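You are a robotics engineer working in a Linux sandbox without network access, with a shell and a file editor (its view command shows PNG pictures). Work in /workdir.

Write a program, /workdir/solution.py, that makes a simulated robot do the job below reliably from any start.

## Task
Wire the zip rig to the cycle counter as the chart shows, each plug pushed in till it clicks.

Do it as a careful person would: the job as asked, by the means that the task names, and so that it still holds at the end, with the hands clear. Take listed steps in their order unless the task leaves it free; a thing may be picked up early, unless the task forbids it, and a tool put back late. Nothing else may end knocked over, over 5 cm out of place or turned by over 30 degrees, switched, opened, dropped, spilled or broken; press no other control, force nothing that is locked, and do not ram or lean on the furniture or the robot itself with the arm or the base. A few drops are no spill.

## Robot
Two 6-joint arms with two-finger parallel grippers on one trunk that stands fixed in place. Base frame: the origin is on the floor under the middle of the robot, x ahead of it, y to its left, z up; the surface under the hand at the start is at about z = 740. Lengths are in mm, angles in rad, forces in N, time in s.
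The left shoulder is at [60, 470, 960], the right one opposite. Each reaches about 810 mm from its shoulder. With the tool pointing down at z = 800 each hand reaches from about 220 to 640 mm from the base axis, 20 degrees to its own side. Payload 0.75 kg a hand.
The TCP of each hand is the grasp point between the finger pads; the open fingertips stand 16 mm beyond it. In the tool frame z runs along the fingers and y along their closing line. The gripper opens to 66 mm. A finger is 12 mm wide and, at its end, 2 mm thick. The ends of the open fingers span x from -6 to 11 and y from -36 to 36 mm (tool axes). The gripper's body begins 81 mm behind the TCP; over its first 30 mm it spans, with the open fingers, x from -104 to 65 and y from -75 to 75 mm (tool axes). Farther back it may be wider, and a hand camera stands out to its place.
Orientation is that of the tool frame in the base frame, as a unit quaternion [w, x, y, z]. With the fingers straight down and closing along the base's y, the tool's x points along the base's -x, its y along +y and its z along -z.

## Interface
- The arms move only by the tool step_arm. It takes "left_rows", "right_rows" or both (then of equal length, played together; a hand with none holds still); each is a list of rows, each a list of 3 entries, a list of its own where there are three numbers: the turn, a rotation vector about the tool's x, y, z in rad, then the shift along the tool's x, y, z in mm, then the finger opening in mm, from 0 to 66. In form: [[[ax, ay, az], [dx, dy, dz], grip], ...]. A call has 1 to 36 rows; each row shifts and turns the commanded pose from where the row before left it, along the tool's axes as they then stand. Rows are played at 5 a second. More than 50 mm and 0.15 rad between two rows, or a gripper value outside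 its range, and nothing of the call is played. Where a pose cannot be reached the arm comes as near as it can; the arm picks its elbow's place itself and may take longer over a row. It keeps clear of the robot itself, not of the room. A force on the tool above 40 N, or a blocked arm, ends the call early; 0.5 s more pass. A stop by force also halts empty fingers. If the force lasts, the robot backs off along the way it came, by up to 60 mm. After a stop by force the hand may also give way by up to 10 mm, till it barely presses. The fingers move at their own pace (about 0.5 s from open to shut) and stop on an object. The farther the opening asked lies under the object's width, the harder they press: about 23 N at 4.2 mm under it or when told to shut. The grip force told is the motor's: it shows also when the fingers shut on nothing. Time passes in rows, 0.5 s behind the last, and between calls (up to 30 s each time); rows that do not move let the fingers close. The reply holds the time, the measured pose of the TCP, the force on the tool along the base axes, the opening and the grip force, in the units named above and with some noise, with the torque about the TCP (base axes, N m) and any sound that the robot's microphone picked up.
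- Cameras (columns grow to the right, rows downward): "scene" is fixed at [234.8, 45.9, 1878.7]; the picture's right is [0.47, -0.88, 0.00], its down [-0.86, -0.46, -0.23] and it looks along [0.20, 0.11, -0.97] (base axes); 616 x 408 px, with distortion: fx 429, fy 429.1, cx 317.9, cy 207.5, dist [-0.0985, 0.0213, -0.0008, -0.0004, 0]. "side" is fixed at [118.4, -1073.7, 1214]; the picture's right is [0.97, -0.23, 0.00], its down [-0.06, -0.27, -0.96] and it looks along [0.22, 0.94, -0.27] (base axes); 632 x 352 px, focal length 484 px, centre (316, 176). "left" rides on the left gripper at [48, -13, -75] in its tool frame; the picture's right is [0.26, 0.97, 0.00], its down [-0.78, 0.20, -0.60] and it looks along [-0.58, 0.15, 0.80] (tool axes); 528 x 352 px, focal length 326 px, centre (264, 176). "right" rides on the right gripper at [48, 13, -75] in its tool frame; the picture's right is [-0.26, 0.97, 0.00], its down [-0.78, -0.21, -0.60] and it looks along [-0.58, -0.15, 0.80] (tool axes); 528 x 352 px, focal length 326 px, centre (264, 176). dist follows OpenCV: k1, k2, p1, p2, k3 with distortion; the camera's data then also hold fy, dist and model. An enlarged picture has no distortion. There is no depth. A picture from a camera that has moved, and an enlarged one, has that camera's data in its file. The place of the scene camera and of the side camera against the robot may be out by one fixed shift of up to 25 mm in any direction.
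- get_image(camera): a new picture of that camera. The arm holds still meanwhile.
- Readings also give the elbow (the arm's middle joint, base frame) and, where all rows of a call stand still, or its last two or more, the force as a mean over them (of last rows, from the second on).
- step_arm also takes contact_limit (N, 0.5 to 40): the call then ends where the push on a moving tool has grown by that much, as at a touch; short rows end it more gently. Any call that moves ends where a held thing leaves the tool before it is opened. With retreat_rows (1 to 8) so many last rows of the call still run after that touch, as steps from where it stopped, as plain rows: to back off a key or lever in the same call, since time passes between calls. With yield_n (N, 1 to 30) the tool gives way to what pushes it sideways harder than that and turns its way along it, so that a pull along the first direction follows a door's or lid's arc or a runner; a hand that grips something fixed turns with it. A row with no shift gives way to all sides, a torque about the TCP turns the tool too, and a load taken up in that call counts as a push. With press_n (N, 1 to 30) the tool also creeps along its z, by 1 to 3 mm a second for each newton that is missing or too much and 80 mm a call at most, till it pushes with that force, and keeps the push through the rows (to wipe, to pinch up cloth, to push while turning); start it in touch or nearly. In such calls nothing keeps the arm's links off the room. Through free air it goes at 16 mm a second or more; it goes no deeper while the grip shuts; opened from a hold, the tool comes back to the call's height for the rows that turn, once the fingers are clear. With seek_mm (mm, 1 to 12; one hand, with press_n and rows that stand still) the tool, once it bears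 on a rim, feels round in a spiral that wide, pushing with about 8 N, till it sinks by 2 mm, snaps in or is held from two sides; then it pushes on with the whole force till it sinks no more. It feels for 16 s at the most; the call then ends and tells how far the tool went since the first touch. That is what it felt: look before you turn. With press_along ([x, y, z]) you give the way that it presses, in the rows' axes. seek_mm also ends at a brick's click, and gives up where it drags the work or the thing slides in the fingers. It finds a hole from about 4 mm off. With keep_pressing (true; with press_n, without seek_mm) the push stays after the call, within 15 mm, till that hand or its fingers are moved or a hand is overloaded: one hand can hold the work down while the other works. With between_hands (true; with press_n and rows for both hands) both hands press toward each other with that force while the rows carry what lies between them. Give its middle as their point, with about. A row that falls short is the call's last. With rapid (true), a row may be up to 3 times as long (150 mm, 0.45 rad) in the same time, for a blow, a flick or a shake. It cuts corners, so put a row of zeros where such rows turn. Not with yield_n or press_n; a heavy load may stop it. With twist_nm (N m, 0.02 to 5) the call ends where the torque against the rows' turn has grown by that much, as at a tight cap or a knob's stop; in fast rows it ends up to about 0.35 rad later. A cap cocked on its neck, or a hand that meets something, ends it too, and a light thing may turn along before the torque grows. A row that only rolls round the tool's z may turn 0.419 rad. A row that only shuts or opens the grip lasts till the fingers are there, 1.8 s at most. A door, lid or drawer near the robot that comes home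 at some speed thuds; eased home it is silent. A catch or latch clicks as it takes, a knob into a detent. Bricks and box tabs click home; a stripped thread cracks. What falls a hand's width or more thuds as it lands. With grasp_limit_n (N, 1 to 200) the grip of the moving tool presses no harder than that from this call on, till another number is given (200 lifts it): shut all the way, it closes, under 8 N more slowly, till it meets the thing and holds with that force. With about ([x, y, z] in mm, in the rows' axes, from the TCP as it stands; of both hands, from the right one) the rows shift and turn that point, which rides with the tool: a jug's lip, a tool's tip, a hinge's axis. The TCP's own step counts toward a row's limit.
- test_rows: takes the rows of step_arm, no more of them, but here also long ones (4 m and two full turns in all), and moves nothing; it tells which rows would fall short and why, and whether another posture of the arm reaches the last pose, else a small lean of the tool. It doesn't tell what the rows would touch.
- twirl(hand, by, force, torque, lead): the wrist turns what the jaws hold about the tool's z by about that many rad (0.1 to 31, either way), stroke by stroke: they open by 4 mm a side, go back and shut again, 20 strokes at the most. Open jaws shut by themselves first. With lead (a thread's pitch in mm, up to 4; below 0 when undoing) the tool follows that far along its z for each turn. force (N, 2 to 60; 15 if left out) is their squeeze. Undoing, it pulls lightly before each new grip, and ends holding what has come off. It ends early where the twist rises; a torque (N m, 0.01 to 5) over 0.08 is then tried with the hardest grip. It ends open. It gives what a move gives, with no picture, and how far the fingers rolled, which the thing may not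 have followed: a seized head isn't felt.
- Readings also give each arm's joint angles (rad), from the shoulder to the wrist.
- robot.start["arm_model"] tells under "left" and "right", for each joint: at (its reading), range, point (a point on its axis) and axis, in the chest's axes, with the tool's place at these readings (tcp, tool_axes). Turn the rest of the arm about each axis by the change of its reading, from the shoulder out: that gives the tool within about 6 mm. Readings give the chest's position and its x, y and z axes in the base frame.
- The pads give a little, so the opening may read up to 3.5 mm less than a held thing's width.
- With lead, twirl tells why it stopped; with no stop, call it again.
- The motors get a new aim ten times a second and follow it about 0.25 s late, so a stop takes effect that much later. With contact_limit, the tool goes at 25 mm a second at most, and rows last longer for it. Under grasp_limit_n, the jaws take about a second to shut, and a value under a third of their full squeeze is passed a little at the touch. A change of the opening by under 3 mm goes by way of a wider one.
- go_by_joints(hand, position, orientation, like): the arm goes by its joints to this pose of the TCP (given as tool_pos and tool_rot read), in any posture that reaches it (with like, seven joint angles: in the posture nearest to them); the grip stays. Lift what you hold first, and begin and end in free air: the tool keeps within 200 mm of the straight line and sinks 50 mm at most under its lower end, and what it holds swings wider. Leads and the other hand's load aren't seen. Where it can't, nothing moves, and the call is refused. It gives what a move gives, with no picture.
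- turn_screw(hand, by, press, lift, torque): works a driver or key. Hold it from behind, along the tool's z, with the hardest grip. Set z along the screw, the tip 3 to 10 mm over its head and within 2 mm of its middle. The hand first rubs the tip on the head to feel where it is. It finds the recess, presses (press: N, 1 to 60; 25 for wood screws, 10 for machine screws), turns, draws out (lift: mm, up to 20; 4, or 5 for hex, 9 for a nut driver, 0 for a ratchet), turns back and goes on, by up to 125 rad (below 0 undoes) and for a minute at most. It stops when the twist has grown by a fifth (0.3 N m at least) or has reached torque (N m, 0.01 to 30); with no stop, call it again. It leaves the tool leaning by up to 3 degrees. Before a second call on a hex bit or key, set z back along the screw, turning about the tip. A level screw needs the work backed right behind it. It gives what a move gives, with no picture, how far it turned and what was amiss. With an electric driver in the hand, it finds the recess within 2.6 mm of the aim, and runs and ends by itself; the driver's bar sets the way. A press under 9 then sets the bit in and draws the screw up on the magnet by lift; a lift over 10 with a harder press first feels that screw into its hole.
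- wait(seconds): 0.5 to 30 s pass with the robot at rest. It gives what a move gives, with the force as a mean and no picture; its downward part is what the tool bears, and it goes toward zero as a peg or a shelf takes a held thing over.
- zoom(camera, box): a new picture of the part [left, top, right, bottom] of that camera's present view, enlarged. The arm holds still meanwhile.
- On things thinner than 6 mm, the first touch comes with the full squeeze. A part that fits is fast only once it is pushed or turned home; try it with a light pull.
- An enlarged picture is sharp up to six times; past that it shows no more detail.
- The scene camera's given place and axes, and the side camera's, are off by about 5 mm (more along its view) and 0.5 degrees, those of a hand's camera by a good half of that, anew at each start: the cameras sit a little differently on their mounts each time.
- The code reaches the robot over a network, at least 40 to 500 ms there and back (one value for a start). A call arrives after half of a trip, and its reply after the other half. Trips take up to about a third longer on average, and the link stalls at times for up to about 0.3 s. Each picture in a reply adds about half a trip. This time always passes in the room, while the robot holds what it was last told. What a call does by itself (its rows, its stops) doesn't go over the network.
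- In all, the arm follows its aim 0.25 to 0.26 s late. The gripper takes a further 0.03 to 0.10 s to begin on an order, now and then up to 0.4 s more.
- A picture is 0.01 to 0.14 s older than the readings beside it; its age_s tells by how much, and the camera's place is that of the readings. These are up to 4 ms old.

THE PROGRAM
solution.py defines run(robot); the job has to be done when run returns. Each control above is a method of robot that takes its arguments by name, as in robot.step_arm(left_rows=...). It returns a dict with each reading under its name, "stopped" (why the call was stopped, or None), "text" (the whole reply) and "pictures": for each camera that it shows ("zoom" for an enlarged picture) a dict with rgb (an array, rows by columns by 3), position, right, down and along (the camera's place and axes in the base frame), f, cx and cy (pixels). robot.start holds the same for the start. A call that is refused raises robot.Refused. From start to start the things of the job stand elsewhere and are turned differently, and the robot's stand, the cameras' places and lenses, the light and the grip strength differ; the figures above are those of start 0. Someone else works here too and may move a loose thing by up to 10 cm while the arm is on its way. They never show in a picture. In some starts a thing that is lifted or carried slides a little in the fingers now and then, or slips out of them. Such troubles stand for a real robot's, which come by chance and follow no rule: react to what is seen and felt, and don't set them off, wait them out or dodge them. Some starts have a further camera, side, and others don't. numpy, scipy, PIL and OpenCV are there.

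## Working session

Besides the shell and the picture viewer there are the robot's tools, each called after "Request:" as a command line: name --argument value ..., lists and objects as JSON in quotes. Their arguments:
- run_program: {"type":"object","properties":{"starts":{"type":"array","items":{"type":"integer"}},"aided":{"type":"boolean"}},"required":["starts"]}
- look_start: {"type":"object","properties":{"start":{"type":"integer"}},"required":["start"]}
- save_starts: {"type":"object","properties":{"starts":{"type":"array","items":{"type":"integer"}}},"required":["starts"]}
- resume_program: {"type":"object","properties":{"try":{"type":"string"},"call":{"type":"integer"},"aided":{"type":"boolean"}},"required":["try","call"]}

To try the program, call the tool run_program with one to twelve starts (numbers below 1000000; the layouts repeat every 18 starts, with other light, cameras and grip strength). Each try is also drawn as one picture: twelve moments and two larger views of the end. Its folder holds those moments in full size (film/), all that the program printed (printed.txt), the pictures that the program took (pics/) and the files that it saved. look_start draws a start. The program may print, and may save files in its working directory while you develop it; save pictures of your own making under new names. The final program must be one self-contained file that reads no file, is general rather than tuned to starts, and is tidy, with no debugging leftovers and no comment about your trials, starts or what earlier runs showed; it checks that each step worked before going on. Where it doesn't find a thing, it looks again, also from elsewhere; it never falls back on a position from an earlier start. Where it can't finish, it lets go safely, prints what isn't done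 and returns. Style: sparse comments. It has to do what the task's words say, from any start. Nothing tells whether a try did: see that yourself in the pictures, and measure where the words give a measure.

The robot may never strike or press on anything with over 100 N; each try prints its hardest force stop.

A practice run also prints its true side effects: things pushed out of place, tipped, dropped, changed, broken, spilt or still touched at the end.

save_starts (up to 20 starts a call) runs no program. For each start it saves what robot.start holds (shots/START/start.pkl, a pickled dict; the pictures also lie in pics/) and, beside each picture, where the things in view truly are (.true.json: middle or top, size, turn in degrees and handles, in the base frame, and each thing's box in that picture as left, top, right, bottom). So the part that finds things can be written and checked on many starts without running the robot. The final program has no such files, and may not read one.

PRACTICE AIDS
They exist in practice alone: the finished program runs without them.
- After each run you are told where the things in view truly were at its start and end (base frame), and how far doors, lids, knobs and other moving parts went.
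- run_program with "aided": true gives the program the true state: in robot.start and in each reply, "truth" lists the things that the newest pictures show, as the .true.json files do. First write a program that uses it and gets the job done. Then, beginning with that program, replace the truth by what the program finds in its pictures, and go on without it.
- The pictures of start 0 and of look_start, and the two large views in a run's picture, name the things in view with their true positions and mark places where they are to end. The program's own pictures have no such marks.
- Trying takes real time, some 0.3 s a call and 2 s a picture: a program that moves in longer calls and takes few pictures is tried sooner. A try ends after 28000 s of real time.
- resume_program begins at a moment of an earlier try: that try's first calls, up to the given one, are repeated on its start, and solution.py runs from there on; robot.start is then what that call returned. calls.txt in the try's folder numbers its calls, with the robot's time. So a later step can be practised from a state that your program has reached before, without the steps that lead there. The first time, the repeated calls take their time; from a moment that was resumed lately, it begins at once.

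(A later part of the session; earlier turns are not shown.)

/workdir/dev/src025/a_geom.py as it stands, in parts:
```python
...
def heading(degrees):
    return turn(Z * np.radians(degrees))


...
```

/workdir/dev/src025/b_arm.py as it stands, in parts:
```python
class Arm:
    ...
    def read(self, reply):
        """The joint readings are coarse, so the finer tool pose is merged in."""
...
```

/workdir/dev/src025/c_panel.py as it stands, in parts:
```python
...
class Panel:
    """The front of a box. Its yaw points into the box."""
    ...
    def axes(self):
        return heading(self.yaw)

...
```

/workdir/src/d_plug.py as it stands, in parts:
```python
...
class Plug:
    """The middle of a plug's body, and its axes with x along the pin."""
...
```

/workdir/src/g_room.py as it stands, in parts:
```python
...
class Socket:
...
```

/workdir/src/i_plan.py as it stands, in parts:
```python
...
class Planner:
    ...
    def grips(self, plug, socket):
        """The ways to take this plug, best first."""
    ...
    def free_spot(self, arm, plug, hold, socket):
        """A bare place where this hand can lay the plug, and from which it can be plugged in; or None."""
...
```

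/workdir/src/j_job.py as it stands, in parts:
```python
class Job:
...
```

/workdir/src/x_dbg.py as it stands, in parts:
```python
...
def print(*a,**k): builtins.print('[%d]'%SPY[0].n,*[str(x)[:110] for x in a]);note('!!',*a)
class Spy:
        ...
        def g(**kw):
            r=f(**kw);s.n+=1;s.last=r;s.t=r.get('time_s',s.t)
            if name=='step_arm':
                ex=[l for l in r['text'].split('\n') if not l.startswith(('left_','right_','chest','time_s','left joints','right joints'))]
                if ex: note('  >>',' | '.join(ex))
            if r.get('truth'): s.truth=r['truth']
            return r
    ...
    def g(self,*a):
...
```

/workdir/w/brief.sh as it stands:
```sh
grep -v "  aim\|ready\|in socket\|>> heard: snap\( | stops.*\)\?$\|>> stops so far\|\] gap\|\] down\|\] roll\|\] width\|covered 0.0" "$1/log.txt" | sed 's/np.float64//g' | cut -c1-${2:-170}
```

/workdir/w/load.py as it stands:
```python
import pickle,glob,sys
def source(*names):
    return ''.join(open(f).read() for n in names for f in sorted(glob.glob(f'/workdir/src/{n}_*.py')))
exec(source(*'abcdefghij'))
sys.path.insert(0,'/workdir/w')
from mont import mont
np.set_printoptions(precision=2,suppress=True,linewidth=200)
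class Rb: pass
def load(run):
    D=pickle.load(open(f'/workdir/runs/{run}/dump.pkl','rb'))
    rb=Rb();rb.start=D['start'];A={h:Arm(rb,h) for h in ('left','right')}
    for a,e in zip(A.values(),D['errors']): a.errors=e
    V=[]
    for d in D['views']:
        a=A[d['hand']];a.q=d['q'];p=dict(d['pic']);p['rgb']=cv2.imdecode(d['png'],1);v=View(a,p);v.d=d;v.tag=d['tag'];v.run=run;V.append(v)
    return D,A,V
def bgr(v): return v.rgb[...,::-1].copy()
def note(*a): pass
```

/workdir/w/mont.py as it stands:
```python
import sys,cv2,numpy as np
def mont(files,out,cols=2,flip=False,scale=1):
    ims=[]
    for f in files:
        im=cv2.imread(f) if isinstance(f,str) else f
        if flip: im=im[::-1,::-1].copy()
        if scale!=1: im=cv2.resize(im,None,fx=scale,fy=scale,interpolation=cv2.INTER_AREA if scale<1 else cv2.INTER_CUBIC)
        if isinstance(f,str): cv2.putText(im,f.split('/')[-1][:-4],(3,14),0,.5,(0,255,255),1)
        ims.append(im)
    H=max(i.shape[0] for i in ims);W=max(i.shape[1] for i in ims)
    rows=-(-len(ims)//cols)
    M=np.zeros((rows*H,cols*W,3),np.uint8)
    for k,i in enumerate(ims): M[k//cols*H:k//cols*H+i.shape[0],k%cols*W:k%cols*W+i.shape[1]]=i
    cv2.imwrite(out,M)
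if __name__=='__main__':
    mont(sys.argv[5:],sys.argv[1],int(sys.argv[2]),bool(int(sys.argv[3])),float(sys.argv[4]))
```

```bash
cd /workdir && cat > w/t4.py <<'EOF'
exec(open('/workdir/w/load.py').read())
import time
def show(g): return (g.arm.name[0],g.part.at,np.degrees([np.arctan2(g.hold.axes[2,0],-g.hold.axes[0,0]),np.arcsin(g.hold.axes[1,2])]).round().astype(int).tolist(),'D' if g.direct else 'i',round(float(g.cost),1))
for run in ('025_start2','025_start6'):
    D,A,V=load(run)
    rb=Rb();rb.start=D['start'];rb.Refused=ValueError;J=Job(rb)
    for a,e in zip(J.arms,D['errors']): a.errors=e
    J.survey.panels+=[Panel(*p) for p in D['panels']]
    J.room.clutter[:]=0
    C,G=J.survey.panels
    S=[Socket(C,i,1,'red') for i in range(5)]+[Socket(G,i,-1,'red') for i in range(5)]
    for c,y,s in (((520,459),90,S[0]),((528,-330),-90,S[5]),((191,295),93,S[1]),((230,481),91,S[1]),((230,481),91,S[0]),((212,319),100,S[3]),((202,-201),-102,S[5]),((213,-422),-90,S[5]),((226,-352),-87,S[5]),((240,-300),-90,S[8]),((400,100),170,S[4]),((400,-100),-170,S[8]),((350,200),0,S[3]),((291,273),145,S[2]),((291,273),-160,S[2]),((291,273),-100,S[2]),((350,-200),-145,S[7]),((350,-200),150,S[7])):
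        t=time.time();p=Plug('red',np.r_[c,747.],heading(y));W=J.planner.grips(p,s)
        print(c,y,[show(w) for w in W[:3]],end=' ')
        for k,w in enumerate(W[:20]):
            if w.direct: print('direct',k,end='');break
            sp=J.planner.free_spot(w.arm,p,w.hold,s)
            if sp: print('spot',k,show(w),sp.centre[:2],round(sp.yaw),end='');break
        print(' t',round(time.time()-t,2))
EOF
python3 w/t4.py
```

```text
(520, 459) 90 [('l', 32, [0, -12], 'i', 12.4), ('l', 32, [0, -18], 'i', 13.6)] spot 0 ('l', 32, [0, -12], 'i', 12.4) [411. 459.] 75 t 0.23
(528, -330) -90 [('r', 0, [0, 0], 'i', 8.0), ('r', 0, [10, 0], 'i', 8.7), ('r', 0, [-10, 0], 'i', 8.7)] spot 0 ('r', 0, [0, 0], 'i', 8.0) [ 375. -120.] -75 t 0.62
(191, 295) 93 [('l', -29, [0, 24], 'i', 14.8), ('l', 32, [0, 24], 'i', 15.2), ('l', -29, [15, 24], 'i', 15.8)] spot 0 ('l', -29, [0, 24], 'i', 14.8) [285. 295.] 75 t 0.17
(230, 481) 91 [('l', 0, [22, 15], 'D', 5.7), ('l', 0, [0, 18], 'i', 11.6), ('l', 0, [-10, 15], 'i', 11.7)] direct 0 t 0.14
(230, 481) 91 [('l', 0, [22, 15], 'D', 6.1), ('l', 0, [0, 18], 'i', 11.6), ('l', 0, [-10, 15], 'i', 11.7)] direct 0 t 0.14
(212, 319) 100 [('l', 0, [22, 15], 'D', 6.8), ('l', 0, [0, 15], 'i', 11.0), ('l', 0, [0, 18], 'i', 11.6)] direct 0 t 0.14
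(202, -201) -102 [('r', -29, [0, -12], 'i', 12.4), ('r', 0, [10, -18], 'i', 12.5), ('r', 0, [0, -18], 'i', 13.1)] spot 0 ('r', -29, [0, -12], 'i', 12.4) [ 285. -141.] -75 t 0.21
(213, -422) -90 [('r', 0, [10, -18], 'i', 12.4), ('r', -29, [0, -18], 'i', 13.6), ('r', -29, [0, -24], 'i', 14.8)] spot 0 ('r', 0, [10, -18], 'i', 12.4) [ 285. -152.] -75 t 0.7
(226, -352) -87 [('r', 0, [0, -15], 'i', 11.0), ('r', 0, [0, -18], 'i', 11.6), ('r', 0, [10, -15], 'i', 11.7)] spot 0 ('r', 0, [0, -15], 'i', 11.0) [ 285. -142.] -75 t 0.57
(240, -300) -90 [('r', 0, [30, -15], 'D', 4.7), ('r', 0, [38, -15], 'D', 4.8), ('r', 0, [22, -15], 'D', 5.2)] direct 0 t 0.16
(400, 100) 170 [('l', 0, [0, 0], 'i', 8.0), ('l', 0, [10, 0], 'i', 8.7), ('l', 0, [-10, 0], 'i', 8.7)] spot 6 ('l', 0, [180, 0], 'i', 10.0) [399. 100.] 75 t 3.0
(400, -100) -170 [('r', 0, [0, 0], 'i', 8.0), ('r', 0, [10, 0], 'i', 8.7), ('r', 0, [-10, 0], 'i', 8.7)] spot 6 ('r', 0, [180, 0], 'i', 10.0) [ 399. -100.] -75 t 3.0
(350, 200) 0 [('l', 0, [30, 0], 'D', 0.7), ('l', 0, [22, 0], 'D', 1.1), ('l', 0, [30, 8], 'D', 2.3)] direct 0 t 0.2
(291, 273) 145 [('l', 0, [22, 15], 'D', 4.0), ('l', 0, [30, 15], 'D', 4.2), ('l', 0, [0, 8], 'i', 9.6)] direct 0 t 0.19
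(291, 273) -160 [('l', 0, [0, 0], 'i', 8.0), ('l', 0, [10, 0], 'i', 8.7), ('l', 0, [22, 0], 'i', 9.5)] spot 5 ('l', 0, [180, 0], 'i', 10.0) [291. 273.] 75 t 2.91
(291, 273) -100 [('l', 0, [22, 0], 'D', 1.0), ('l', 0, [30, 0], 'D', 1.2), ('l', 0, [22, 8], 'D', 2.6)] direct 0 t 0.18
(350, -200) -145 [('r', 0, [0, 0], 'i', 8.0), ('r', 0, [10, 0], 'i', 8.7), ('r', 0, [-10, 0], 'i', 8.7)] spot 5 ('r', 0, [180, 0], 'i', 10.0) [ 351. -200.] -75 t 2.72
(350, -200) 150 [('r', 0, [0, 0], 'i', 8.0), ('r', 0, [10, 0], 'i', 8.7), ('r', 0, [-10, 0], 'i', 8.7)] spot 7 ('r', 0, [180, 0], 'i', 10.0) [ 351. -200.] -75 t 3.77
(520, 459) 90 [('l', 0, [22, -8], 'D', 2.4), ('l', 0, [22, -15], 'D', 3.8), ('l', 0, [30, -15], 'D', 4.0)] direct 0 t 0.22
(528, -330) -90 [('r', 0, [0, 0], 'i', 8.0), ('r', 0, [10, 0], 'i', 8.7), ('r', 0, [-10, 0], 'i', 8.7)] spot 0 ('r', 0, [0, 0], 'i', 8.0) [ 375. -120.] -75 t 1.0
(191, 295) 93 [('l', -29, [15, 24], 'i', 16.6), ('l', -29, [0, 30], 'i', 17.1), ('l', -29, [15, 30], 'i', 17.3)] spot 0 ('l', -29, [15, 24], 'i', 16.6) [285. 295.] 75 t 0.2
(230, 481) 91 [('l', 0, [22, 15], 'D', 8.0), ('l', 0, [0, 18], 'i', 11.6), ('l', 0, [10, 18], 'i', 12.3)] direct 0 t 0.15
(230, 481) 91 [('l', 0, [22, 15], 'D', 7.9), ('l', 0, [0, 18], 'i', 11.6), ('l', 0, [10, 18], 'i', 12.3)] direct 0 t 0.15
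(212, 319) 100 [('l', 0, [22, 15], 'D', 4.1), ('l', 0, [0, 18], 'i', 11.6), ('l', 0, [10, 15], 'i', 11.7)] direct 0 t 0.15
(202, -201) -102 [('r', -29, [0, -18], 'i', 13.6), ('r', -29, [15, -18], 'i', 14.6), ('r', -29, [0, -24], 'i', 14.8)] spot 0 ('r', -29, [0, -18], 'i', 13.6) [ 285. -141.] -75 t 0.22
(213, -422) -90 [('r', 0, [10, -18], 'i', 12.3), ('r', -29, [0, -18], 'i', 13.6), ('r', 0, [170, 18], 'i', 14.3)] spot 0 ('r', 0, [10, -18], 'i', 12.3) [ 285. -152.] -75 t 0.94
(226, -352) -87 [('r', 0, [0, -15], 'i', 11.0), ('r', 0, [0, -18], 'i', 11.6), ('r', 0, [10, -15], 'i', 11.7)] spot 0 ('r', 0, [0, -15], 'i', 11.0) [ 285. -142.] -75 t 0.69
(240, -300) -90 [('r', 0, [30, -15], 'D', 5.0), ('r', 0, [22, -15], 'D', 5.5), ('r', 0, [38, -15], 'D', 8.0)] direct 0 t 0.17
(400, 100) 170 [('l', 0, [0, 0], 'i', 8.0), ('l', 0, [10, 0], 'i', 8.7), ('l', 0, [-10, 0], 'i', 8.7)] spot 6 ('l', 0, [180, 0], 'i', 10.0) [399. 100.] 75 t 4.2
(400, -100) -170 [('r', 0, [0, 0], 'i', 8.0), ('r', 0, [10, 0], 'i', 8.7), ('r', 0, [-10, 0], 'i', 8.7)] spot 6 ('r', 0, [180, 0], 'i', 10.0) [ 399. -100.] -75 t 4.34
(350, 200) 0 [('l', 0, [30, 0], 'D', 0.8), ('l', 0, [22, 0], 'D', 1.1), ('l', 0, [30, 8], 'D', 2.4)] direct 0 t 0.21
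(291, 273) 145 [('l', 0, [30, 15], 'D', 3.6), ('l', 0, [22, 15], 'D', 4.0), ('l', 0, [0, 8], 'i', 9.6)] direct 0 t 0.2
(291, 273) -160 [('l', 0, [0, 0], 'i', 8.0), ('l', 0, [10, 0], 'i', 8.7), ('l', 0, [22, 0], 'i', 9.5)] spot 6 ('l', 0, [180, 0], 'i', 10.0) [291. 273.] 75 t 4.82
(291, 273) -100 [('l', 0, [30, 0], 'D', 0.6), ('l', 0, [22, 0], 'D', 1.0), ('l', 0, [30, 8], 'D', 2.2)] direct 0 t 0.19
(350, -200) -145 [('r', 0, [-10, 0], 'i', 8.7), ('r', 0, [0, 8], 'i', 9.6), ('r', 0, [180, 0], 'i', 10.0)] spot 2 ('r', 0, [180, 0], 'i', 10.0) [ 351. -200.] -75 t 1.71
(350, -200) 150 [('r', 0, [0, 0], 'i', 8.0), ('r', 0, [10, 0], 'i', 8.7), ('r', 0, [-10, 0], 'i', 8.7)] spot 7 ('r', 0, [180, 0], 'i', 10.0) [ 351. -200.] -75 t 5.27
```

Request:
run_program --starts '[2,7,12,17,0,10]' --aided true

```text
start 2: the program ran to its end; ended at 726 s after 539 calls; force stops 0; side effects: none; picture: runs/026_start2/film.png
truly, at the start (base frame, mm): red lead middle [333.0, 153.0, 743.0]; red plug middle [323.0, 483.0, 747.0], turned 2.0 degrees; red plug middle [339.0, -174.0, 747.0], turned 166.0 degrees; yellow lead middle [236.0, 162.0, 743.0]; yellow plug middle [229.0, 495.0, 747.0], turned 1.0 degrees; yellow plug middle [244.0, -171.0, 747.0], turned -179.0 degrees; green lead middle [473.0, 77.0, 743.0]; green plug middle [469.0, 409.0, 747.0], turned 0.0 degrees; green plug middle [475.0, -257.0, 747.0], turned -179.0 degrees; white lead middle [282.0, 65.0, 743.0]; white plug middle [308.0, 397.0, 747.0], turned -4.0 degrees; white plug middle [256.0, -267.0, 747.0], turned 176.0 degrees; orange lead middle [351.0, 135.0, 744.0]; orange plug middle [423.0, 455.0, 747.0], turned -6.0 degrees; orange plug middle [298.0, -183.0, 747.0], turned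 -173.0 degrees
truly, at the end (base frame, mm): red lead middle [370.0, 223.0, 756.0]; red plug middle [517.0, 425.0, 780.0], turned -90.0 degrees; red plug middle [517.0, 25.0, 780.0], turned -90.0 degrees; yellow lead middle [349.0, 251.0, 757.0]; yellow plug middle [517.0, 380.0, 780.0], turned -90.0 degrees; yellow plug middle [517.0, 115.0, 780.0], turned -89.0 degrees; green lead middle [373.0, 136.0, 754.0]; green plug middle [517.0, 335.0, 780.0], turned -90.0 degrees; green plug middle [517.0, -65.0, 780.0], turned -90.0 degrees; white lead middle [345.0, 183.0, 757.0]; white plug middle [517.0, 290.0, 780.0], turned -90.0 degrees; white plug middle [517.0, 70.0, 780.0], turned -90.0 degrees; orange lead middle [350.0, 119.0, 756.0]; orange plug middle [517.0, 245.0, 780.0], turned -90.0 degrees; orange plug middle [517.0, -20.0, 780.0], turned -90.0 degrees
[539] All ten plugs are home.
[539] seated [True, True, True, True, True, True, True, True, True, True] cpu 22.524298358

start 7: the program ran to its end; ended at 735 s after 598 calls; force stops 1, the hardest at 40 N; side effects: none; picture: runs/026_start7/film.png
truly, at the start (base frame, mm): red lead middle [448.0, 186.0, 743.0]; red plug middle [423.0, 518.0, 747.0], turned 5.0 degrees; red plug middle [475.0, -146.0, 747.0], turned -176.0 degrees; yellow lead middle [228.0, 87.0, 743.0]; yellow plug middle [203.0, 419.0, 747.0], turned 4.0 degrees; yellow plug middle [254.0, -245.0, 747.0], turned -176.0 degrees; green lead middle [423.0, -34.0, 743.0]; green plug middle [367.0, 294.0, 747.0], turned 10.0 degrees; green plug middle [479.0, -363.0, 747.0], turned -170.0 degrees; white lead middle [338.0, 101.0, 743.0]; white plug middle [321.0, 434.0, 747.0], turned 3.0 degrees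; white plug middle [355.0, -231.0, 747.0], turned -177.0 degrees; orange lead middle [493.0, 10.0, 743.0]; orange plug middle [498.0, 339.0, 747.0], turned -12.0 degrees; orange plug middle [536.0, -320.0, 747.0], turned -171.0 degrees
truly, at the end (base frame, mm): red lead middle [375.0, 111.0, 755.0]; red plug middle [517.0, 325.0, 780.0], turned -90.0 degrees; red plug middle [517.0, -75.0, 780.0], turned -90.0 degrees; yellow lead middle [349.0, 153.0, 758.0]; yellow plug middle [516.0, 280.0, 780.0], turned -90.0 degrees; yellow plug middle [517.0, 15.0, 780.0], turned -90.0 degrees; green lead middle [376.0, 50.0, 759.0]; green plug middle [517.0, 235.0, 780.0], turned -90.0 degrees; green plug middle [517.0, -165.0, 780.0], turned -91.0 degrees; white lead middle [345.0, 82.0, 757.0]; white plug middle [517.0, 190.0, 780.0], turned -90.0 degrees; white plug middle [517.0, -30.0, 780.0], turned -90.0 degrees; orange lead middle [362.0, 40.0, 758.0]; orange plug middle [517.0, 145.0, 780.0], turned -90.0 degrees; orange plug middle [517.0, -120.0, 780.0], turned -90.0 degrees
[326] white plug: stopped in row 2 (right hand): the force on the tool passed its limit at 40 N (the readings are fr
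[598] All ten plugs are home.
[598] seated [True, True, True, True, True, True, True, True, True, True] cpu 25.193158032

start 12: the program ran to its end; ended at 858 s after 538 calls; force stops 0; side effects: none; picture: runs/026_start12/film.png
truly, at the start (base frame, mm): red lead middle [395.0, -57.0, 744.0]; red plug middle [336.0, 262.0, 747.0], turned -3.0 degrees; red plug middle [461.0, -375.0, 747.0], turned -178.0 degrees; yellow lead middle [285.0, 171.0, 743.0]; yellow plug middle [317.0, 503.0, 747.0], turned -5.0 degrees; yellow plug middle [255.0, -160.0, 747.0], turned 175.0 degrees; green lead middle [441.0, 1.0, 746.0]; green plug middle [303.0, 296.0, 751.0], turned 36.0 degrees; green plug middle [511.0, -323.0, 747.0], turned -169.0 degrees; white lead middle [401.0, 137.0, 743.0]; white plug middle [397.0, 470.0, 747.0], turned 3.0 degrees; white plug middle [376.0, -194.0, 747.0], turned 171.0 degrees; orange lead middle [434.0, 53.0, 743.0]; orange plug middle [447.0, 385.0, 747.0], turned -3.0 degrees; orange plug middle [410.0, -278.0, 747.0], turned 169.0 degrees
truly, at the end (base frame, mm): red lead middle [393.0, 121.0, 757.0]; red plug middle [517.0, 325.0, 780.0], turned -90.0 degrees; red plug middle [517.0, -75.0, 780.0], turned -90.0 degrees; yellow lead middle [350.0, 155.0, 755.0]; yellow plug middle [517.0, 280.0, 780.0], turned -90.0 degrees; yellow plug middle [517.0, 15.0, 780.0], turned -90.0 degrees; green lead middle [443.0, 48.0, 756.0]; green plug middle [517.0, 235.0, 780.0], turned -70.0 degrees; green plug middle [516.0, -165.0, 780.0], turned -90.0 degrees; white lead middle [359.0, 113.0, 754.0]; white plug middle [517.0, 190.0, 780.0], turned -90.0 degrees; white plug middle [517.0, -30.0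, 780.0], turned -90.0 degrees; orange lead middle [446.0, 22.0, 755.0]; orange plug middle [517.0, 145.0, 780.0], turned -90.0 degrees; orange plug middle [517.0, -120.0, 780.0], turned -90.0 degrees
[538] All ten plugs are home.
[538] seated [True, True, True, True, True, True, True, True, True, True] cpu 24.046097329

start 17: the program ran to its end; ended at 1116 s after 923 calls; force stops 4, the hardest at 40 N; side effects: none; picture: runs/026_start17/film.png
truly, at the start (base frame, mm): red lead middle [329.0, 188.0, 743.0]; red plug middle [334.0, 521.0, 747.0], turned -1.0 degrees; red plug middle [325.0, -144.0, 747.0], turned -178.0 degrees; yellow lead middle [219.0, 162.0, 743.0]; yellow plug middle [233.0, 494.0, 747.0], turned -2.0 degrees; yellow plug middle [206.0, -171.0, 747.0], turned 178.0 degrees; green lead middle [369.0, 56.0, 743.0]; green plug middle [404.0, 379.0, 747.0], turned 4.0 degrees; green plug middle [337.0, -268.0, 747.0], turned -177.0 degrees; white lead middle [380.0, 267.0, 744.0]; white plug middle [387.0, 600.0, 747.0], turned -2.0 degrees; white plug middle [381.0, -66.0, 747.0], turned 179.0 degrees; orange lead middle [486.0, 139.0, 743.0]; orange plug middle [496.0, 472.0, 747.0], turned -2.0 degrees; orange plug middle [477.0, -194.0, 747.0], turned 178.0 degrees
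truly, at the end (base frame, mm): red lead middle [371.0, 222.0, 755.0]; red plug middle [517.0, 425.0, 780.0], turned -90.0 degrees; red plug middle [517.0, 25.0, 780.0], turned -90.0 degrees; yellow lead middle [370.0, 189.0, 768.0]; yellow plug middle [516.0, 380.0, 780.0], turned -89.0 degrees; yellow plug middle [517.0, 115.0, 780.0], turned -90.0 degrees; green lead middle [370.0, 131.0, 756.0]; green plug middle [517.0, 335.0, 780.0], turned -90.0 degrees; green plug middle [517.0, -65.0, 780.0], turned -90.0 degrees; white lead middle [362.0, 144.0, 762.0]; white plug middle [517.0, 290.0, 780.0], turned -90.0 degrees; white plug middle [517.0, 70.0, 780.0], turned -90.0 degrees; orange lead middle [425.0, 182.0, 756.0]; orange plug middle [517.0, 245.0, 780.0], turned -90.0 degrees; orange plug middle [517.0, -20.0, 780.0], turned 90.0 degrees
[298] white plug: it isn't where it was seen
[417] green plug: stopped in row 2 (right hand): the force on the tool passed its limit at 40 N (the readings are fr
[475] white plug: stopped in row 2 (right hand): the force on the tool passed its limit at 40 N (the readings are fr
[476] white plug: stopped in row 5 (right hand): the force on the tool passed its limit at 40 N (the readings are fr
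[535] yellow plug: the fingers didn't close on it alone
[722] white plug: it isn't where it was seen
[735] white plug: it isn't where it was seen
[781] white plug: it isn't where it was seen
[807] white plug: stopped in row 7 (left hand): the arm was blocked; the commanded pose is now the measured one
[809] white plug: stopped in row 9 (left hand): the arm was blocked; the commanded pose is now the measured one
[813] On the way to a look: stopped in row 4 (left hand): the held thing left the tool; the commanded pose is now the measured one
[916] white plug: stopped in row 2 (right hand): the force on the tool passed its limit at 40 N (the readings are fr
[923] All ten plugs are home.
[923] seated [True, True, True, True, True, True, True, True, True, True] cpu 42.881372481

start 0: the program ran to its end; ended at 817 s after 544 calls; force stops 0; side effects: none; picture: runs/026_start0/film.png
truly, at the start (base frame, mm): red lead middle [449.0, 62.0, 744.0]; red plug middle [402.0, 390.0, 747.0], turned 9.0 degrees; red plug middle [505.0, -265.0, 747.0], turned -171.0 degrees; yellow lead middle [342.0, 285.0, 743.0]; yellow plug middle [388.0, 615.0, 747.0], turned -8.0 degrees; yellow plug middle [298.0, -45.0, 747.0], turned 173.0 degrees; green lead middle [455.0, 216.0, 743.0]; green plug middle [451.0, 545.0, 747.0], turned 3.0 degrees; green plug middle [432.0, -114.0, 747.0], turned -174.0 degrees; white lead middle [303.0, 101.0, 743.0]; white plug middle [258.0, 430.0, 747.0], turned 8.0 degrees; white plug middle [349.0, -229.0, 747.0], turned -172.0 degrees; orange lead middle [508.0, 246.0, 743.0]; orange plug middle [529.0, 578.0, 747.0], turned -4.0 degrees; orange plug middle [522.0, -85.0, 747.0], turned -171.0 degrees
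truly, at the end (base frame, mm): red lead middle [424.0, 207.0, 757.0]; red plug middle [567.0, 425.0, 780.0], turned -90.0 degrees; red plug middle [567.0, 25.0, 780.0], turned -90.0 degrees; yellow lead middle [400.0, 259.0, 756.0]; yellow plug middle [567.0, 380.0, 780.0], turned -90.0 degrees; yellow plug middle [566.0, 115.0, 780.0], turned -90.0 degrees; green lead middle [426.0, 154.0, 755.0]; green plug middle [567.0, 335.0, 780.0], turned -90.0 degrees; green plug middle [567.0, -65.0, 780.0], turned -91.0 degrees; white lead middle [395.0, 183.0, 758.0]; white plug middle [567.0, 290.0, 780.0], turned -90.0 degrees; white plug middle [567.0, 70.0, 780.0], turned -89.0 degrees; orange lead middle [414.0, 128.0, 757.0]; orange plug middle [567.0, 245.0, 780.0], turned -90.0 degrees; orange plug middle [567.0, -20.0, 780.0], turned -90.0 degrees
[544] All ten plugs are home.
[544] seated [True, True, True, True, True, True, True, True, True, True] cpu 23.550208345

start 10: the program ran to its end; ended at 881 s after 662 calls; force stops 0; side effects: none; picture: runs/026_start10/film.png
truly, at the start (base frame, mm): red lead middle [347.0, 175.0, 743.0]; red plug middle [351.0, 508.0, 747.0], turned -1.0 degrees; red plug middle [341.0, -158.0, 747.0], turned 179.0 degrees; yellow lead middle [237.0, 220.0, 743.0]; yellow plug middle [255.0, 552.0, 747.0], turned -3.0 degrees; yellow plug middle [220.0, -113.0, 747.0], turned 177.0 degrees; green lead middle [332.0, 20.0, 749.0]; green plug middle [288.0, 332.0, 749.0], turned 32.0 degrees; green plug middle [276.0, -295.0, 747.0], turned 152.0 degrees; white lead middle [310.0, 166.0, 744.0]; white plug middle [312.0, 497.0, 747.0], turned 0.0 degrees; white plug middle [281.0, -161.0,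 747.0], turned 161.0 degrees; orange lead middle [432.0, 132.0, 743.0]; orange plug middle [428.0, 465.0, 747.0], turned 1.0 degrees; orange plug middle [436.0, -201.0, 747.0], turned -179.0 degrees
truly, at the end (base frame, mm): red lead middle [373.0, 184.0, 754.0]; red plug middle [517.0, 375.0, 780.0], turned -90.0 degrees; red plug middle [517.0, -25.0, 780.0], turned -90.0 degrees; yellow lead middle [349.0, 209.0, 757.0]; yellow plug middle [517.0, 330.0, 780.0], turned -90.0 degrees; yellow plug middle [517.0, 65.0, 780.0], turned -90.0 degrees; green lead middle [386.0, 102.0, 756.0]; green plug middle [517.0, 285.0, 780.0], turned -90.0 degrees; green plug middle [517.0, -115.0, 780.0], turned -90.0 degrees; white lead middle [352.0, 161.0, 755.0]; white plug middle [517.0, 240.0, 780.0], turned -90.0 degrees; white plug middle [517.0, 20.0, 780.0], turned -90.0 degrees; orange lead middle [410.0, 98.0, 755.0]; orange plug middle [517.0, 195.0, 780.0], turned -90.0 degrees; orange plug middle [517.0, -70.0, 780.0], turned -90.0 degrees
[308] red plug: the fingers didn't get down beside it
[403] green plug: the fingers didn't get down beside it
[419] green plug: the fingers didn't get down beside it
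[433] green plug: the fingers didn't get down beside it
[448] yellow plug: it isn't where it was seen
[662] All ten plugs are home.
[662] seated [True, True, True, True, True, True, True, True, True, True] cpu 28.019464399
```

```bash
cd /workdir; sh w/brief.sh runs/026_start17 160 | sed -n 4,200p
```

```text
[100] [('red', [316.0, -136.0, 747.0], -87, (0.99)), ('white', [372.0, -58.0, 747.0], -91, (1.0)), ('yellow', [196.0, -162.0, 747.0], -94, (1.0)), ('green', [32
[100] == 4 orange [490.1 460.  746.5] 88 [514.6 242.7 780. ]
[106] grip left 0 [ 10. -18.] False 12.27 clutter 0 True
[107] pre 1.0 [488.  460.2 746.6] [-1.9  0.8  0. ] 0.64
[110] slide
[112] spot [405.  729.4 747. ] 75.0
[116] laid [1.4 0.8 2.2] 13.0 [-5.  -5.1  4. ]
[118] == 4 orange [405.  729.4 747. ] 75 [514.6 242.7 780. ]
[125] grip left 0 [30.  0.] True 0.85 clutter 0 False
[126] pre 1.0 [406.6 732.4 747.2] [1.6 3.  0.2] 1.04
[133] hold 0.92 [ 0.1  0.2 -0.3] [-0.8  5.1  0.4] ring [ 0.  -0.3 -0.9]
[157] == 2 green [398.4 367.  746.6] 94 [515.1 332.7 780. ]
[164] grip left 0 [22.  0.] True 0.96 clutter 0 True
[165] pre 0.9 [397.2 366.9 745.8] [-1.4  0.1 -0.9] 1.22
[169] slide
[174] hold 0.91 [ 2.7  0.  -0.7] [-0.1  0.1  0.9] ring [ 0.  -0.  -1.2]
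[199] == 3 white [382.1 588.7 746.7] 87 [514.8 287.7 780. ]
[206] grip left 0 [30.  0.] True 0.7 clutter 0 False
[207] pre 0.85 [380.5 588.7 747. ] [-1.4 -0.1  0.4] 0.76
[216] hold 0.67 [1.4 0.1 0.3] [ 0.  -0.2  1.1] ring [ 0.   0.1 -0.4]
[241] == 0 red [328.6 511.5 746.7] 88 [515.6 422.7 780. ]
[248] grip left 0 [22.  0.] True 1.33 clutter 0 True
[249] pre 0.89 [327.1 506.8 745.5] [-1.9 -0.9 -1.2] 2.06
[254] slide
[259] hold 0.78 [1.5 0.2 1.3] [ 0.  -0.2  1.2] ring [ 0.   0.8 -1.3]
[286] == 1 white [372.  -58.  746.7] -91 [514.1  67.1 780. ]
[297] grip left 0 [30.  0.] True 1.49 clutter 0 False
[298] pre 0.16 [364.9 -60.4 746.5] [-7.1 -2.5 -0.2] 3.84
[298] !! white plug: it isn't where it was seen
[303] == 3 orange [427.1  60.3 746.5] -112 [513.6 -22.9 780. ]
[309] grip left 0 [22.  8.] True 4.21 clutter 0 True
[310] pre 1.0 [425.9  58.4 746.8] [-0.6 -1.3  0.3] 0.62
[315] slide
[320] hold 0.82 [ 1.7  0.1 -0.6] [0.7 0.3 0. ] ring [ 0.   0.4 -1.9]
[341] == 2 red [ 312.2 -119.9  746.7] -85 [513.8  22.1 780. ]
[352] grip left 0 [30.  0.] True 1.67 clutter 0 True
[353] pre 0.84 [ 311.2 -121.6  744.5] [-2.1 -3.8 -2.1] -1.22
[356] slide
[361] hold 0.79 [-1.3  0.3 -0.5] [1.7 1.6 0.6] ring [ 0.   0.7 -1.8]
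[383] == 4 green [ 329.5 -235.4  746.8] -93 [513.3 -67.9 780. ]
[392] grip right 0 [30.  0.] True 1.5 clutter 0 True
[393] pre 0.92 [ 325.6 -238.   745.5] [-3.5 -1.2 -1.4] -0.48
[396] slide
[401] hold 0.87 [ 1.1 -2.2  0.1] [-0.3 -0.1 -0.7] ring [-0.  -1.7 -3.1]
[417] !! green plug: stopped in row 2 (right hand): the force on the tool passed its limit at 40 N (the readings are from after the stop); the commanded pose is
[419] hold 0.88 [-0.1  0.1 -0.3] [0.4 0.5 0.1] ring [-0.  -1.2 -0.9]
[438] == 1 white [ 379.3 -159.2  746.7] -88 [514.1  67.1 780. ]
[448] grip right 0 [38.  0.] True 5.78 clutter 0 False
[449] pre 0.69 [ 377.6 -167.3  745.6] [-1.3 -3.2 -1.1] -1.55
[452] slide
[457] hold 0.66 [-1.2 -2.1  2.2] [-0.3  0.4 -0.4] ring [-0. -0. -0.]
[475] !! white plug: stopped in row 2 (right hand): the force on the tool passed its limit at 40 N (the readings are from after the stop); the commanded pose is
[476] !! white plug: stopped in row 5 (right hand): the force on the tool passed its limit at 40 N (the readings are from after the stop); the commanded pose is
[485] == 0 yellow [ 196.7 -161.8  746.6] -93 [514.3 112.1 780. ]
[493] grip left 0 [ 30. -15.] True 10.6 clutter 0 True
[494] pre 0.85 [ 195.4 -161.7  746.1] [-1.   0.6 -0.7] -0.63
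[501] hold 0.86 [ 2.3  1.2 -7.1] [ 3.3 -2.2  0.8] ring [ 0.   2.3 -2.9]
[524] == 1 yellow [226.8 484.1 746.7] 87 [515.3 377.7 780. ]
[531] grip left 0 [ 0. 18.] False 11.6 clutter 0 True
[532] pre 0.67 [226.8 514.  746.9] [-1.   0.6  0.3] 0.67
[535] !! yellow plug: the fingers didn't close on it alone
[541] == 1 yellow [227.7 513.5 746.6] 76 [515.3 377.7 780. ]
[547] grip left 0 [-10.  15.] False 14.67 clutter 0 True
[548] pre 0.8 [225.1 514.3 744.8] [-2.5  0.6 -1.8] 2.06
[552] spot [303.  483.7 747. ] 75.0
[556] laid [1.  0.2 1.6] 13.2 [-5.4  0.   4.6]
[558] == 1 yellow [303.  483.7 747. ] 75 [515.3 377.7 780. ]
[565] grip left 0 [22.  8.] True 6.04 clutter 0 False
[566] pre 0.93 [304.5 485.2 745.8] [-2.   1.  -0.9] 0.94
[569] slide
[574] hold 0.86 [1.9 0.2 0.5] [ 0.6 -4.6  0.4] ring [ 0.   0.2 -0.9]
[715] == 1 white [252.  184.8 746.9] 107 [514.1  67.1 780. ]
[721] grip left 0 [22.  0.] True 7.84 clutter 0 True
[722] pre 0.32 [250.2 195.6 747.4] [-1.8 10.8  0.4] -3.92
[722] !! white plug: it isn't where it was seen
[727] == 1 white [270.3 146.3 747. ] -56 [514.1  67.1 780. ]
[733] grip left -29 [  0. -12.] False 12.4 clutter 0 True
[735] pre 0.18 [263.8 149.3 746.7] [-6.5  3.  -0.3] -12.07
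[735] !! white plug: it isn't where it was seen
[772] == 1 white [251.6 185.1 747. ] 107 [514.1  67.1 780. ]
[780] grip left 0 [30.  8.] True 12.09 clutter 0 True
[781] pre 0.36 [252.5 190.9 747.4] [0.9 5.9 0.3] -4.51
[781] !! white plug: it isn't where it was seen
[789] == 1 white [260.5 166.7 747. ] 106 [514.1  67.1 780. ]
[795] grip left 32 [15.  0.] False 11.0 clutter 0 True
[797] pre 0.48 [261.2 159.9 746.8] [ 0.8 -6.7 -0.2] 1.78
[801] slide
[803] spot [285.   46.7 747. ] -40.0
[807] !! white plug: stopped in row 7 (left hand): the arm was blocked; the commanded pose is now the measured one
[809] !! white plug: stopped in row 9 (left hand): the arm was blocked; the commanded pose is now the measured one
[813] !! On the way to a look: stopped in row 4 (left hand): the held thing left the tool; the commanded pose is now the measured one
[900] revisit 1 white
[916] !! white plug: stopped in row 2 (right hand): the force on the tool passed its limit at 40 N (the readings are from after the stop); the commanded pose is
[923] !! All ten plugs are home.
[923] !! seated [True, True, True, True, True, True, True, True, True, True] cpu 42.88
```

View /workdir/runs/026_start17/film.png

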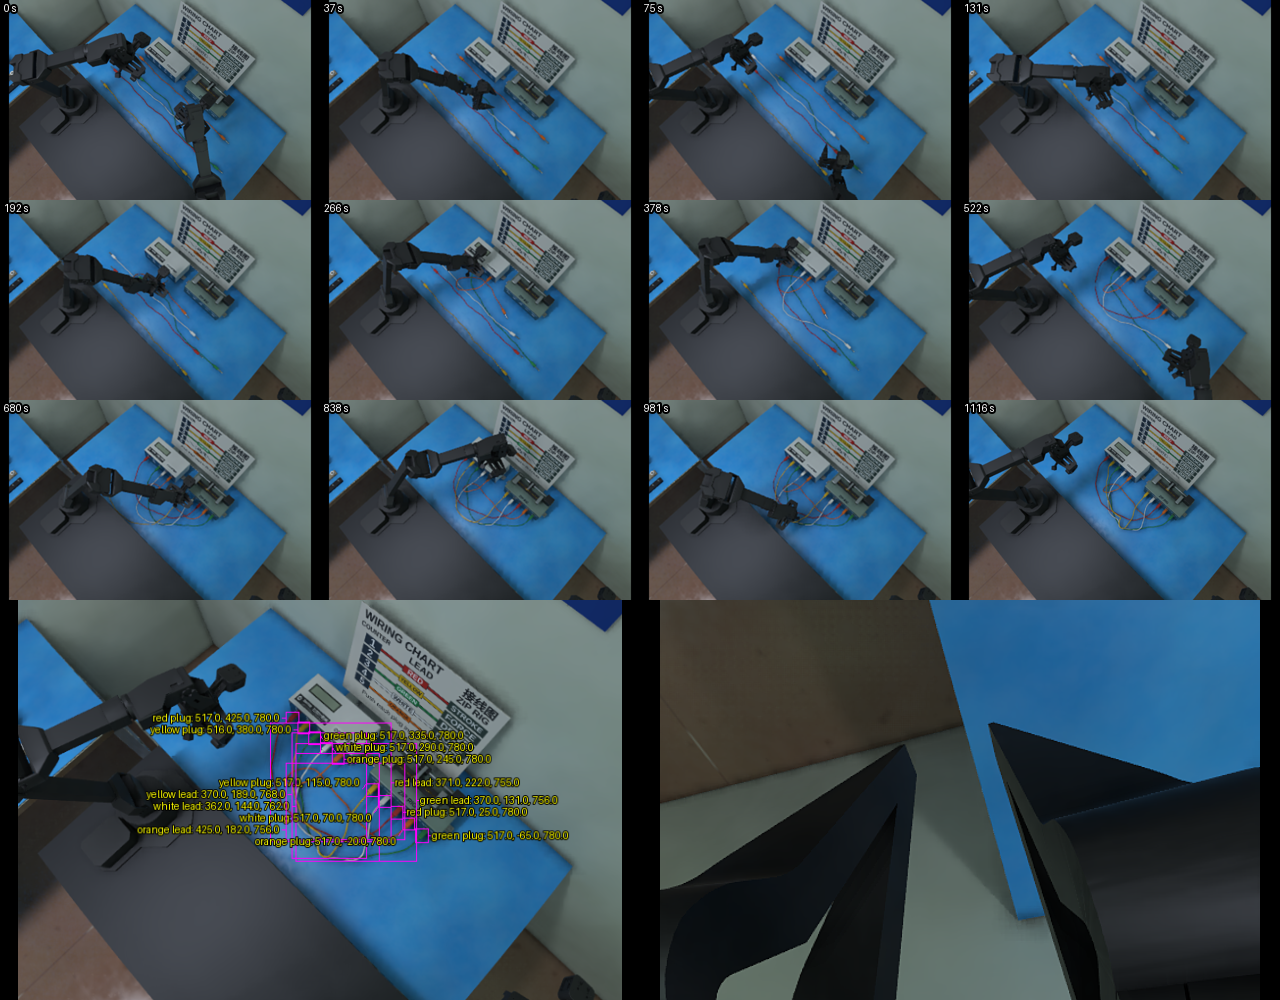

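```bash
cd /workdir && awk -F'[][]' '($2>=398 && $2<=437)||($2>=455&&$2<=484)||($2>=895)' runs/026_start17/log.txt | cut -c1-190
```

```text
[398] roll 0 1.5 1
[401] covered 0.0
[401] hold 0.87 [ 1.1 -2.2  0.1] [-0.3 -0.1 -0.7] ring [-0.  -1.7 -3.1]
[406]   ready [ 0.1 -0.3 -0.8] [ 8.6 11.5 -5.3] [ 0.9  0.8  1.4 -0.6  0.7  1.3]
[407]   aim 5.0 f 0 -> 4.3 off [0.  0.3 1.7] [ 0.3  0.1 -0.3] F [-10.  -11.    4.7] w 13.1
[408]   aim 7.3 f 0 -> 7.2 off [0.  0.1 1.8] [ 0.2  0.1 -0.3] F [ -9.2 -11.3   5.1] w 13.1
[409]   aim 10.2 f 0 -> 11.5 off [-0.1 -0.1  1.6] [-0.  -0.3  0. ] F [-4.  -4.   5.8] w 13.1
[410]   aim 14.5 f 0 -> 12.3 off [0.1 0.4 1.2] [-0.   0.4 -0.1] F [-12.1 -12.1   7.4] w 13.1
[411]   aim 15.3 f 2 -> 15.0 off [-0.1  0.2  0.6] [-0.6 -0.2  0.3] F [-10.9  -7.3   6.9] w 13.1
[412]   aim 18.0 f 2 -> 16.4 off [-0.1  0.1  0.5] [-0.5 -0.3  0.3] F [-14.4 -11.6   7.6] w 13.2
[413]   aim 19.4 f 4 -> 18.2 off [-0.  -0.3  0.6] [-0.4 -0.1  0.3] F [-19.  -13.7   9.7] w 13.2
[414]   aim 21.2 f 6 -> 18.8 off [-0.1 -0.5  0.4] [-0.6 -0.2  0.4] F [-24.9 -15.3  10.4] w 13.2
[415]   aim 21.8 f 8 -> 19.5 off [-0.1 -0.6 -0.1] [-0.6 -0.3  0.4] F [-24.1 -12.8  10.7] w 13.2
[416]   aim 22.5 f 10 -> 20.1 off [-0.1 -0.8  0. ] [-0.6 -0.4  0.5] F [-26.7 -11.   11.1] w 13.1
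[417]   >> stops so far: 1, the hardest at 40 N | stopped in row 2 (right hand): the force on the tool passed its limit at 40 N (the readings are from after the stop); the commanded pose is 
[417] !! green plug: stopped in row 2 (right hand): the force on the tool passed its limit at 40 N (the readings are from after the stop); the commanded pose is now the measured one
[418]   >> stops so far: 1, the hardest at 40 N
[419] covered 0.0
[419] hold 0.88 [-0.1  0.1 -0.3] [0.4 0.5 0.1] ring [-0.  -1.2 -0.9]
[420]   >> stops so far: 1, the hardest at 40 N
[421]   >> stops so far: 1, the hardest at 40 N
[422]   >> stops so far: 1, the hardest at 40 N
[422]   ready [-0.   0.  -0.3] [-7.7 -8.4  2.5] [ 0.9  0.8  1.4 -0.6  0.7  1.3]
[423]   >> stops so far: 1, the hardest at 40 N
[423]   aim 5.0 f 0 -> 2.6 off [ 0.1  0.8 -0.3] [ 0.2  0.3 -0.2] F [-10.7 -11.5   4.2] w 13.3
[424]   >> stops so far: 1, the hardest at 40 N
[424]   aim 5.6 f 0 -> 2.6 off [ 0.1  0.6 -0.3] [ 0.1  0.4 -0.2] F [-11.4 -11.2   4.4] w 13.3
[425]   >> stops so far: 1, the hardest at 40 N
[425]   aim 5.6 f 2 -> 7.0 off [-0.1 -1.  -0.1] [-0.2 -0.3  0.2] F [-6.9 -5.7  1.8] w 13.3
[426]   >> stops so far: 1, the hardest at 40 N
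[426]   aim 10.0 f 2 -> 11.3 off [-0.1 -1.  -0.5] [-0.3 -0.3  0.2] F [-10.7 -10.5   2.4] w 13.3
[427]   >> stops so far: 1, the hardest at 40 N
[427]   aim 14.3 f 2 -> 13.9 off [-0.  -1.  -0.3] [-0.3 -0.1 -0. ] F [-12.1 -10.5   2.6] w 13.3
[428]   >> stops so far: 1, the hardest at 40 N
[428]   aim 16.9 f 2 -> 17.1 off [-0.  -1.  -0.3] [-0.2 -0.  -0. ] F [-12.8 -10.8   2.4] w 13.3
[429]   >> stops so far: 1, the hardest at 40 N
[429]   aim 20.1 f 2 -> 18.8 off [ 0.  -0.9 -0.3] [-0.3  0.1 -0.1] F [-14.1 -13.6   3.6] w 13.3
[430]   >> stops so far: 1, the hardest at 40 N
[430]   aim 21.8 f 4 -> 20.4 off [ 0.  -0.7 -0.3] [-0.2  0.2  0. ] F [-19.6 -15.    5. ] w 13.3
[431]   >> stops so far: 1, the hardest at 40 N
[431]   aim 23.4 f 6 -> 22.6 off [-0.1 -1.4 -0.7] [-0.7 -0.2  0.5] F [-18.  -12.1   4.3] w 13.3
[432]   >> stops so far: 1, the hardest at 40 N
[432]   aim 25.6 f 6 -> 26.6 off [-0.1 -1.1 -0.7] [-0.5 -0.3  0.2] F [-19.  -13.1   2.8] w 13.3
[433]   >> heard: snap | stops so far: 1, the hardest at 40 N
[433]   aim 29.6 f 6 -> 30.5 off [-0.1 -1.  -0.8] [-0.5 -0.2  0.2] F [-19.8 -13.    2.9] w 13.3
[434]   >> stops so far: 1, the hardest at 40 N
[434]   aim 30.5 f 6 -> 30.9 off [-0.  -1.  -0.7] [-0.5 -0.1  0.1] F [-19.7 -14.8   3.4] w 13.3
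[435]   >> stops so far: 1, the hardest at 40 N
[435]   aim 30.9 f 0 -> 31.1 off [ 0.1  0.3 -0.3] [ 0.6  0.5 -0.7] F [3.7 6.6 0.2] w 13.3
[436]   >> stops so far: 1, the hardest at 40 N
[437]   >> stops so far: 1, the hardest at 40 N
[456]   >> stops so far: 1, the hardest at 40 N
[457] covered 0.0
[457] hold 0.66 [-1.2 -2.1  2.2] [-0.3  0.4 -0.4] ring [-0. -0. -0.]
[458]   >> stops so far: 1, the hardest at 40 N
[459]   >> stops so far: 1, the hardest at 40 N
[460]   >> stops so far: 1, the hardest at 40 N
[461]   >> stops so far: 1, the hardest at 40 N
[461]   ready [ 1.4 -2.  -0.3] [ 0.9  0.9 -5.2] [ 1.   1.   1.1 -0.9  0.5  1.8]
[462]   >> stops so far: 1, the hardest at 40 N
[462]   aim 5.0 f 0 -> -0.1 off [0.1 4.1 2.1] [0.5 0.3 0.5] F [ -9.1 -12.7   3.3] w 13.0
[463]   >> stops so far: 1, the hardest at 40 N
[463]   aim 2.9 f 0 -> -0.0 off [0.1 4.5 1.9] [0.5 0.2 0.4] F [-1.3 -1.5  2.7] w 13.0
[464]   >> stops so far: 1, the hardest at 40 N
[464]   aim 3.0 f 2 -> 0.1 off [-0.1  3.3  1. ] [ 0.1 -0.8  0.4] F [ 0.7  7.7 -0.1] w 13.0
[465]   >> stops so far: 1, the hardest at 40 N
[465]   aim 3.1 f 4 -> 3.8 off [-0.1 -3.  -1.5] [-0.9 -0.5  0. ] F [-3.7  0.4 -0.1] w 13.0
[466]   >> stops so far: 1, the hardest at 40 N
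[466]   aim 6.8 f 4 -> 7.3 off [-0.  -3.2 -0.8] [-0.3 -0.1 -0. ] F [-10.6  -9.7   2.7] w 13.0
[467]   >> stops so far: 1, the hardest at 40 N
[467]   aim 10.3 f 4 -> 11.3 off [-0.  -2.7 -0.8] [-0.3  0.1 -0.3] F [-12.4 -13.    3. ] w 13.0
[468]   >> stops so far: 1, the hardest at 40 N
[468]   aim 14.3 f 4 -> 16.3 off [-0.  -3.  -0.9] [-0.1 -0.  -0.4] F [-10.6 -11.9   4.6] w 13.0
[469]   >> stops so far: 1, the hardest at 40 N
[469]   aim 19.3 f 4 -> 19.3 off [ 0.  -2.1 -0.9] [-0.3  0.4 -0.6] F [-17.5 -19.1   6.7] w 13.0
[470]   >> stops so far: 1, the hardest at 40 N
[470]   aim 22.3 f 4 -> 20.0 off [ 0.  -1.6 -1.2] [-0.6  0.3 -0.6] F [-20.1 -21.5   9.7] w 13.0
[471]   >> stops so far: 1, the hardest at 40 N
[471]   aim 23.0 f 6 -> 20.5 off [ 0.  -1.7 -1.5] [-0.9  0.2 -0.2] F [-22.1 -18.2  11.4] w 13.1
[472]   >> stops so far: 1, the hardest at 40 N
[472]   aim 23.5 f 8 -> 20.9 off [-0.  -1.7 -1.6] [-0.8  0.1 -0. ] F [-24.1 -16.8  10.1] w 13.3
[473]   >> stops so far: 1, the hardest at 40 N
[473]   aim 23.9 f 10 -> 21.7 off [-0.  -1.3 -2.1] [-0.6 -0.2  0.1] F [-19.7  -7.2   9.7] w 13.4
[474]   >> stops so far: 1, the hardest at 40 N
[474]   aim 24.7 f 12 -> 22.5 off [-0.1 -1.9 -2.3] [-0.7 -0.4  0.3] F [-28.  -18.3  11.5] w 13.3
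[475]   >> stops so far: 2, the hardest at 40 N | stopped in row 2 (right hand): the force on the tool passed its limit at 40 N (the readings are from after the stop); the commanded pose is 
[475] !! white plug: stopped in row 2 (right hand): the force on the tool passed its limit at 40 N (the readings are from after the stop); the commanded pose is now the measured one
[476]   >> stops so far: 3, the hardest at 40 N | stopped in row 5 (right hand): the force on the tool passed its limit at 40 N (the readings are from after the stop); the commanded pose is 
[476] !! white plug: stopped in row 5 (right hand): the force on the tool passed its limit at 40 N (the readings are from after the stop); the commanded pose is now the measured one
[477]   >> stops so far: 3, the hardest at 40 N
[478]   >> stops so far: 3, the hardest at 40 N
[480]   >> stops so far: 3, the hardest at 40 N
[483]   >> stops so far: 3, the hardest at 40 N
[484]   >> stops so far: 3, the hardest at 40 N
[895]    in socket red ['0.91/30.6', '0.91/30.3', '0.68/26.4']
[895]    in socket yellow ['0.99/29.2', '1.00/28.9', '0.88/26.9']
[895]    in socket green ['0.97/28.7', '0.99/29.1', '0.97/28.6']
[895]    in socket white ['0.89/29.2', '0.88/28.8', '0.83/28.5']
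[895]    in socket orange ['1.00/29.3', '1.00/28.9', '1.00/28.5']
[896]   >> stops so far: 5, the hardest at 40 N
[899]   >> stops so far: 5, the hardest at 40 N
[900]    in socket yellow ['0.98/30.6', '0.99/30.2', '0.98/30.0']
[900]    in socket white ['0.61/32.7', '0.99/18.9', '0.95/18.6']
[900] revisit 1 white
[901]   >> stops so far: 5, the hardest at 40 N
[903]   >> stops so far: 5, the hardest at 40 N
[904]    in socket white ['0.59/19.1', '0.65/18.6', '0.81/17.1']
[905]   >> stops so far: 5, the hardest at 40 N
[905] gap 152.87
[906]   >> stops so far: 5, the hardest at 40 N
[906] down [ 1.  -0.1 -0.2] [ -8.3 -12.7   4.9]
[907]   >> stops so far: 5, the hardest at 40 N
[907] width 13.0
[908]   >> stops so far: 5, the hardest at 40 N
[908]   aim 16.5 f 0 -> 16.5 off [-0.  -0.6 -2. ] [-0.2 -0.1 -0.4] F [-3.5 -1.8  3.1] w 13.0
[909]   >> stops so far: 5, the hardest at 40 N
[909]   aim 19.5 f 0 -> 16.5 off [ 0.  -0.6 -2. ] [-0.2  0.2 -0.3] F [-13.2 -18.6   6.4] w 13.0
[910]   >> stops so far: 5, the hardest at 40 N
[910]   aim 19.5 f 2 -> 16.8 off [ 0.  -1.  -2.1] [-0.4  0.3 -0.1] F [-11.6 -10.8   6.2] w 13.0
[911]   >> stops so far: 5, the hardest at 40 N
[911]   aim 19.8 f 4 -> 17.2 off [-0.  -1.5 -2.4] [-0.7 -0.   0. ] F [-16.4 -15.4   8. ] w 13.0
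[912]   >> stops so far: 5, the hardest at 40 N
[912]   aim 20.2 f 6 -> 17.5 off [-0.  -1.8 -2.5] [-0.9 -0.   0.2] F [-20.9 -19.3   6.4] w 13.0
[913]   >> stops so far: 5, the hardest at 40 N
[913]   aim 20.5 f 8 -> 17.8 off [-0.  -1.9 -2.5] [-0.9 -0.2  0.1] F [-23.  -18.4   6. ] w 13.0
[914]   >> stops so far: 5, the hardest at 40 N
[914]   aim 20.8 f 10 -> 19.0 off [-0.1 -2.2 -2.4] [-0.6 -0.4 -0.1] F [-16.9  -4.    4.1] w 13.0
[915]   >> stops so far: 5, the hardest at 40 N
[915]   aim 22.0 f 12 -> 26.7 off [-0.2 -3.9 -1.6] [-0.3 -0.9  0.4] F [-19.7 -12.6   1.2] w 12.9
[916]   >> heard: snap | stops so far: 6, the hardest at 40 N | stopped in row 2 (right hand): the force on the tool passed its limit at 40 N (the readings are from after the stop); the comm
[916] !! white plug: stopped in row 2 (right hand): the force on the tool passed its limit at 40 N (the readings are from after the stop); the commanded pose is now the measured one
[917]   >> stops so far: 6, the hardest at 40 N
[918]   >> stops so far: 6, the hardest at 40 N
[919]   >> stops so far: 6, the hardest at 40 N
[919]    in socket red ['1.00/29.9', '1.00/30.0', '1.00/29.5']
[919]    in socket orange ['1.00/30.3', '1.00/29.9', '0.99/29.1']
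[919]    in socket green ['1.00/30.8', '1.00/30.4', '1.00/30.0']
[920]   >> stops so far: 6, the hardest at 40 N
[922]   >> stops so far: 6, the hardest at 40 N
[923] !! All ten plugs are home.
[923] !! seated [True, True, True, True, True, True, True, True, True, True] cpu 42.88
```

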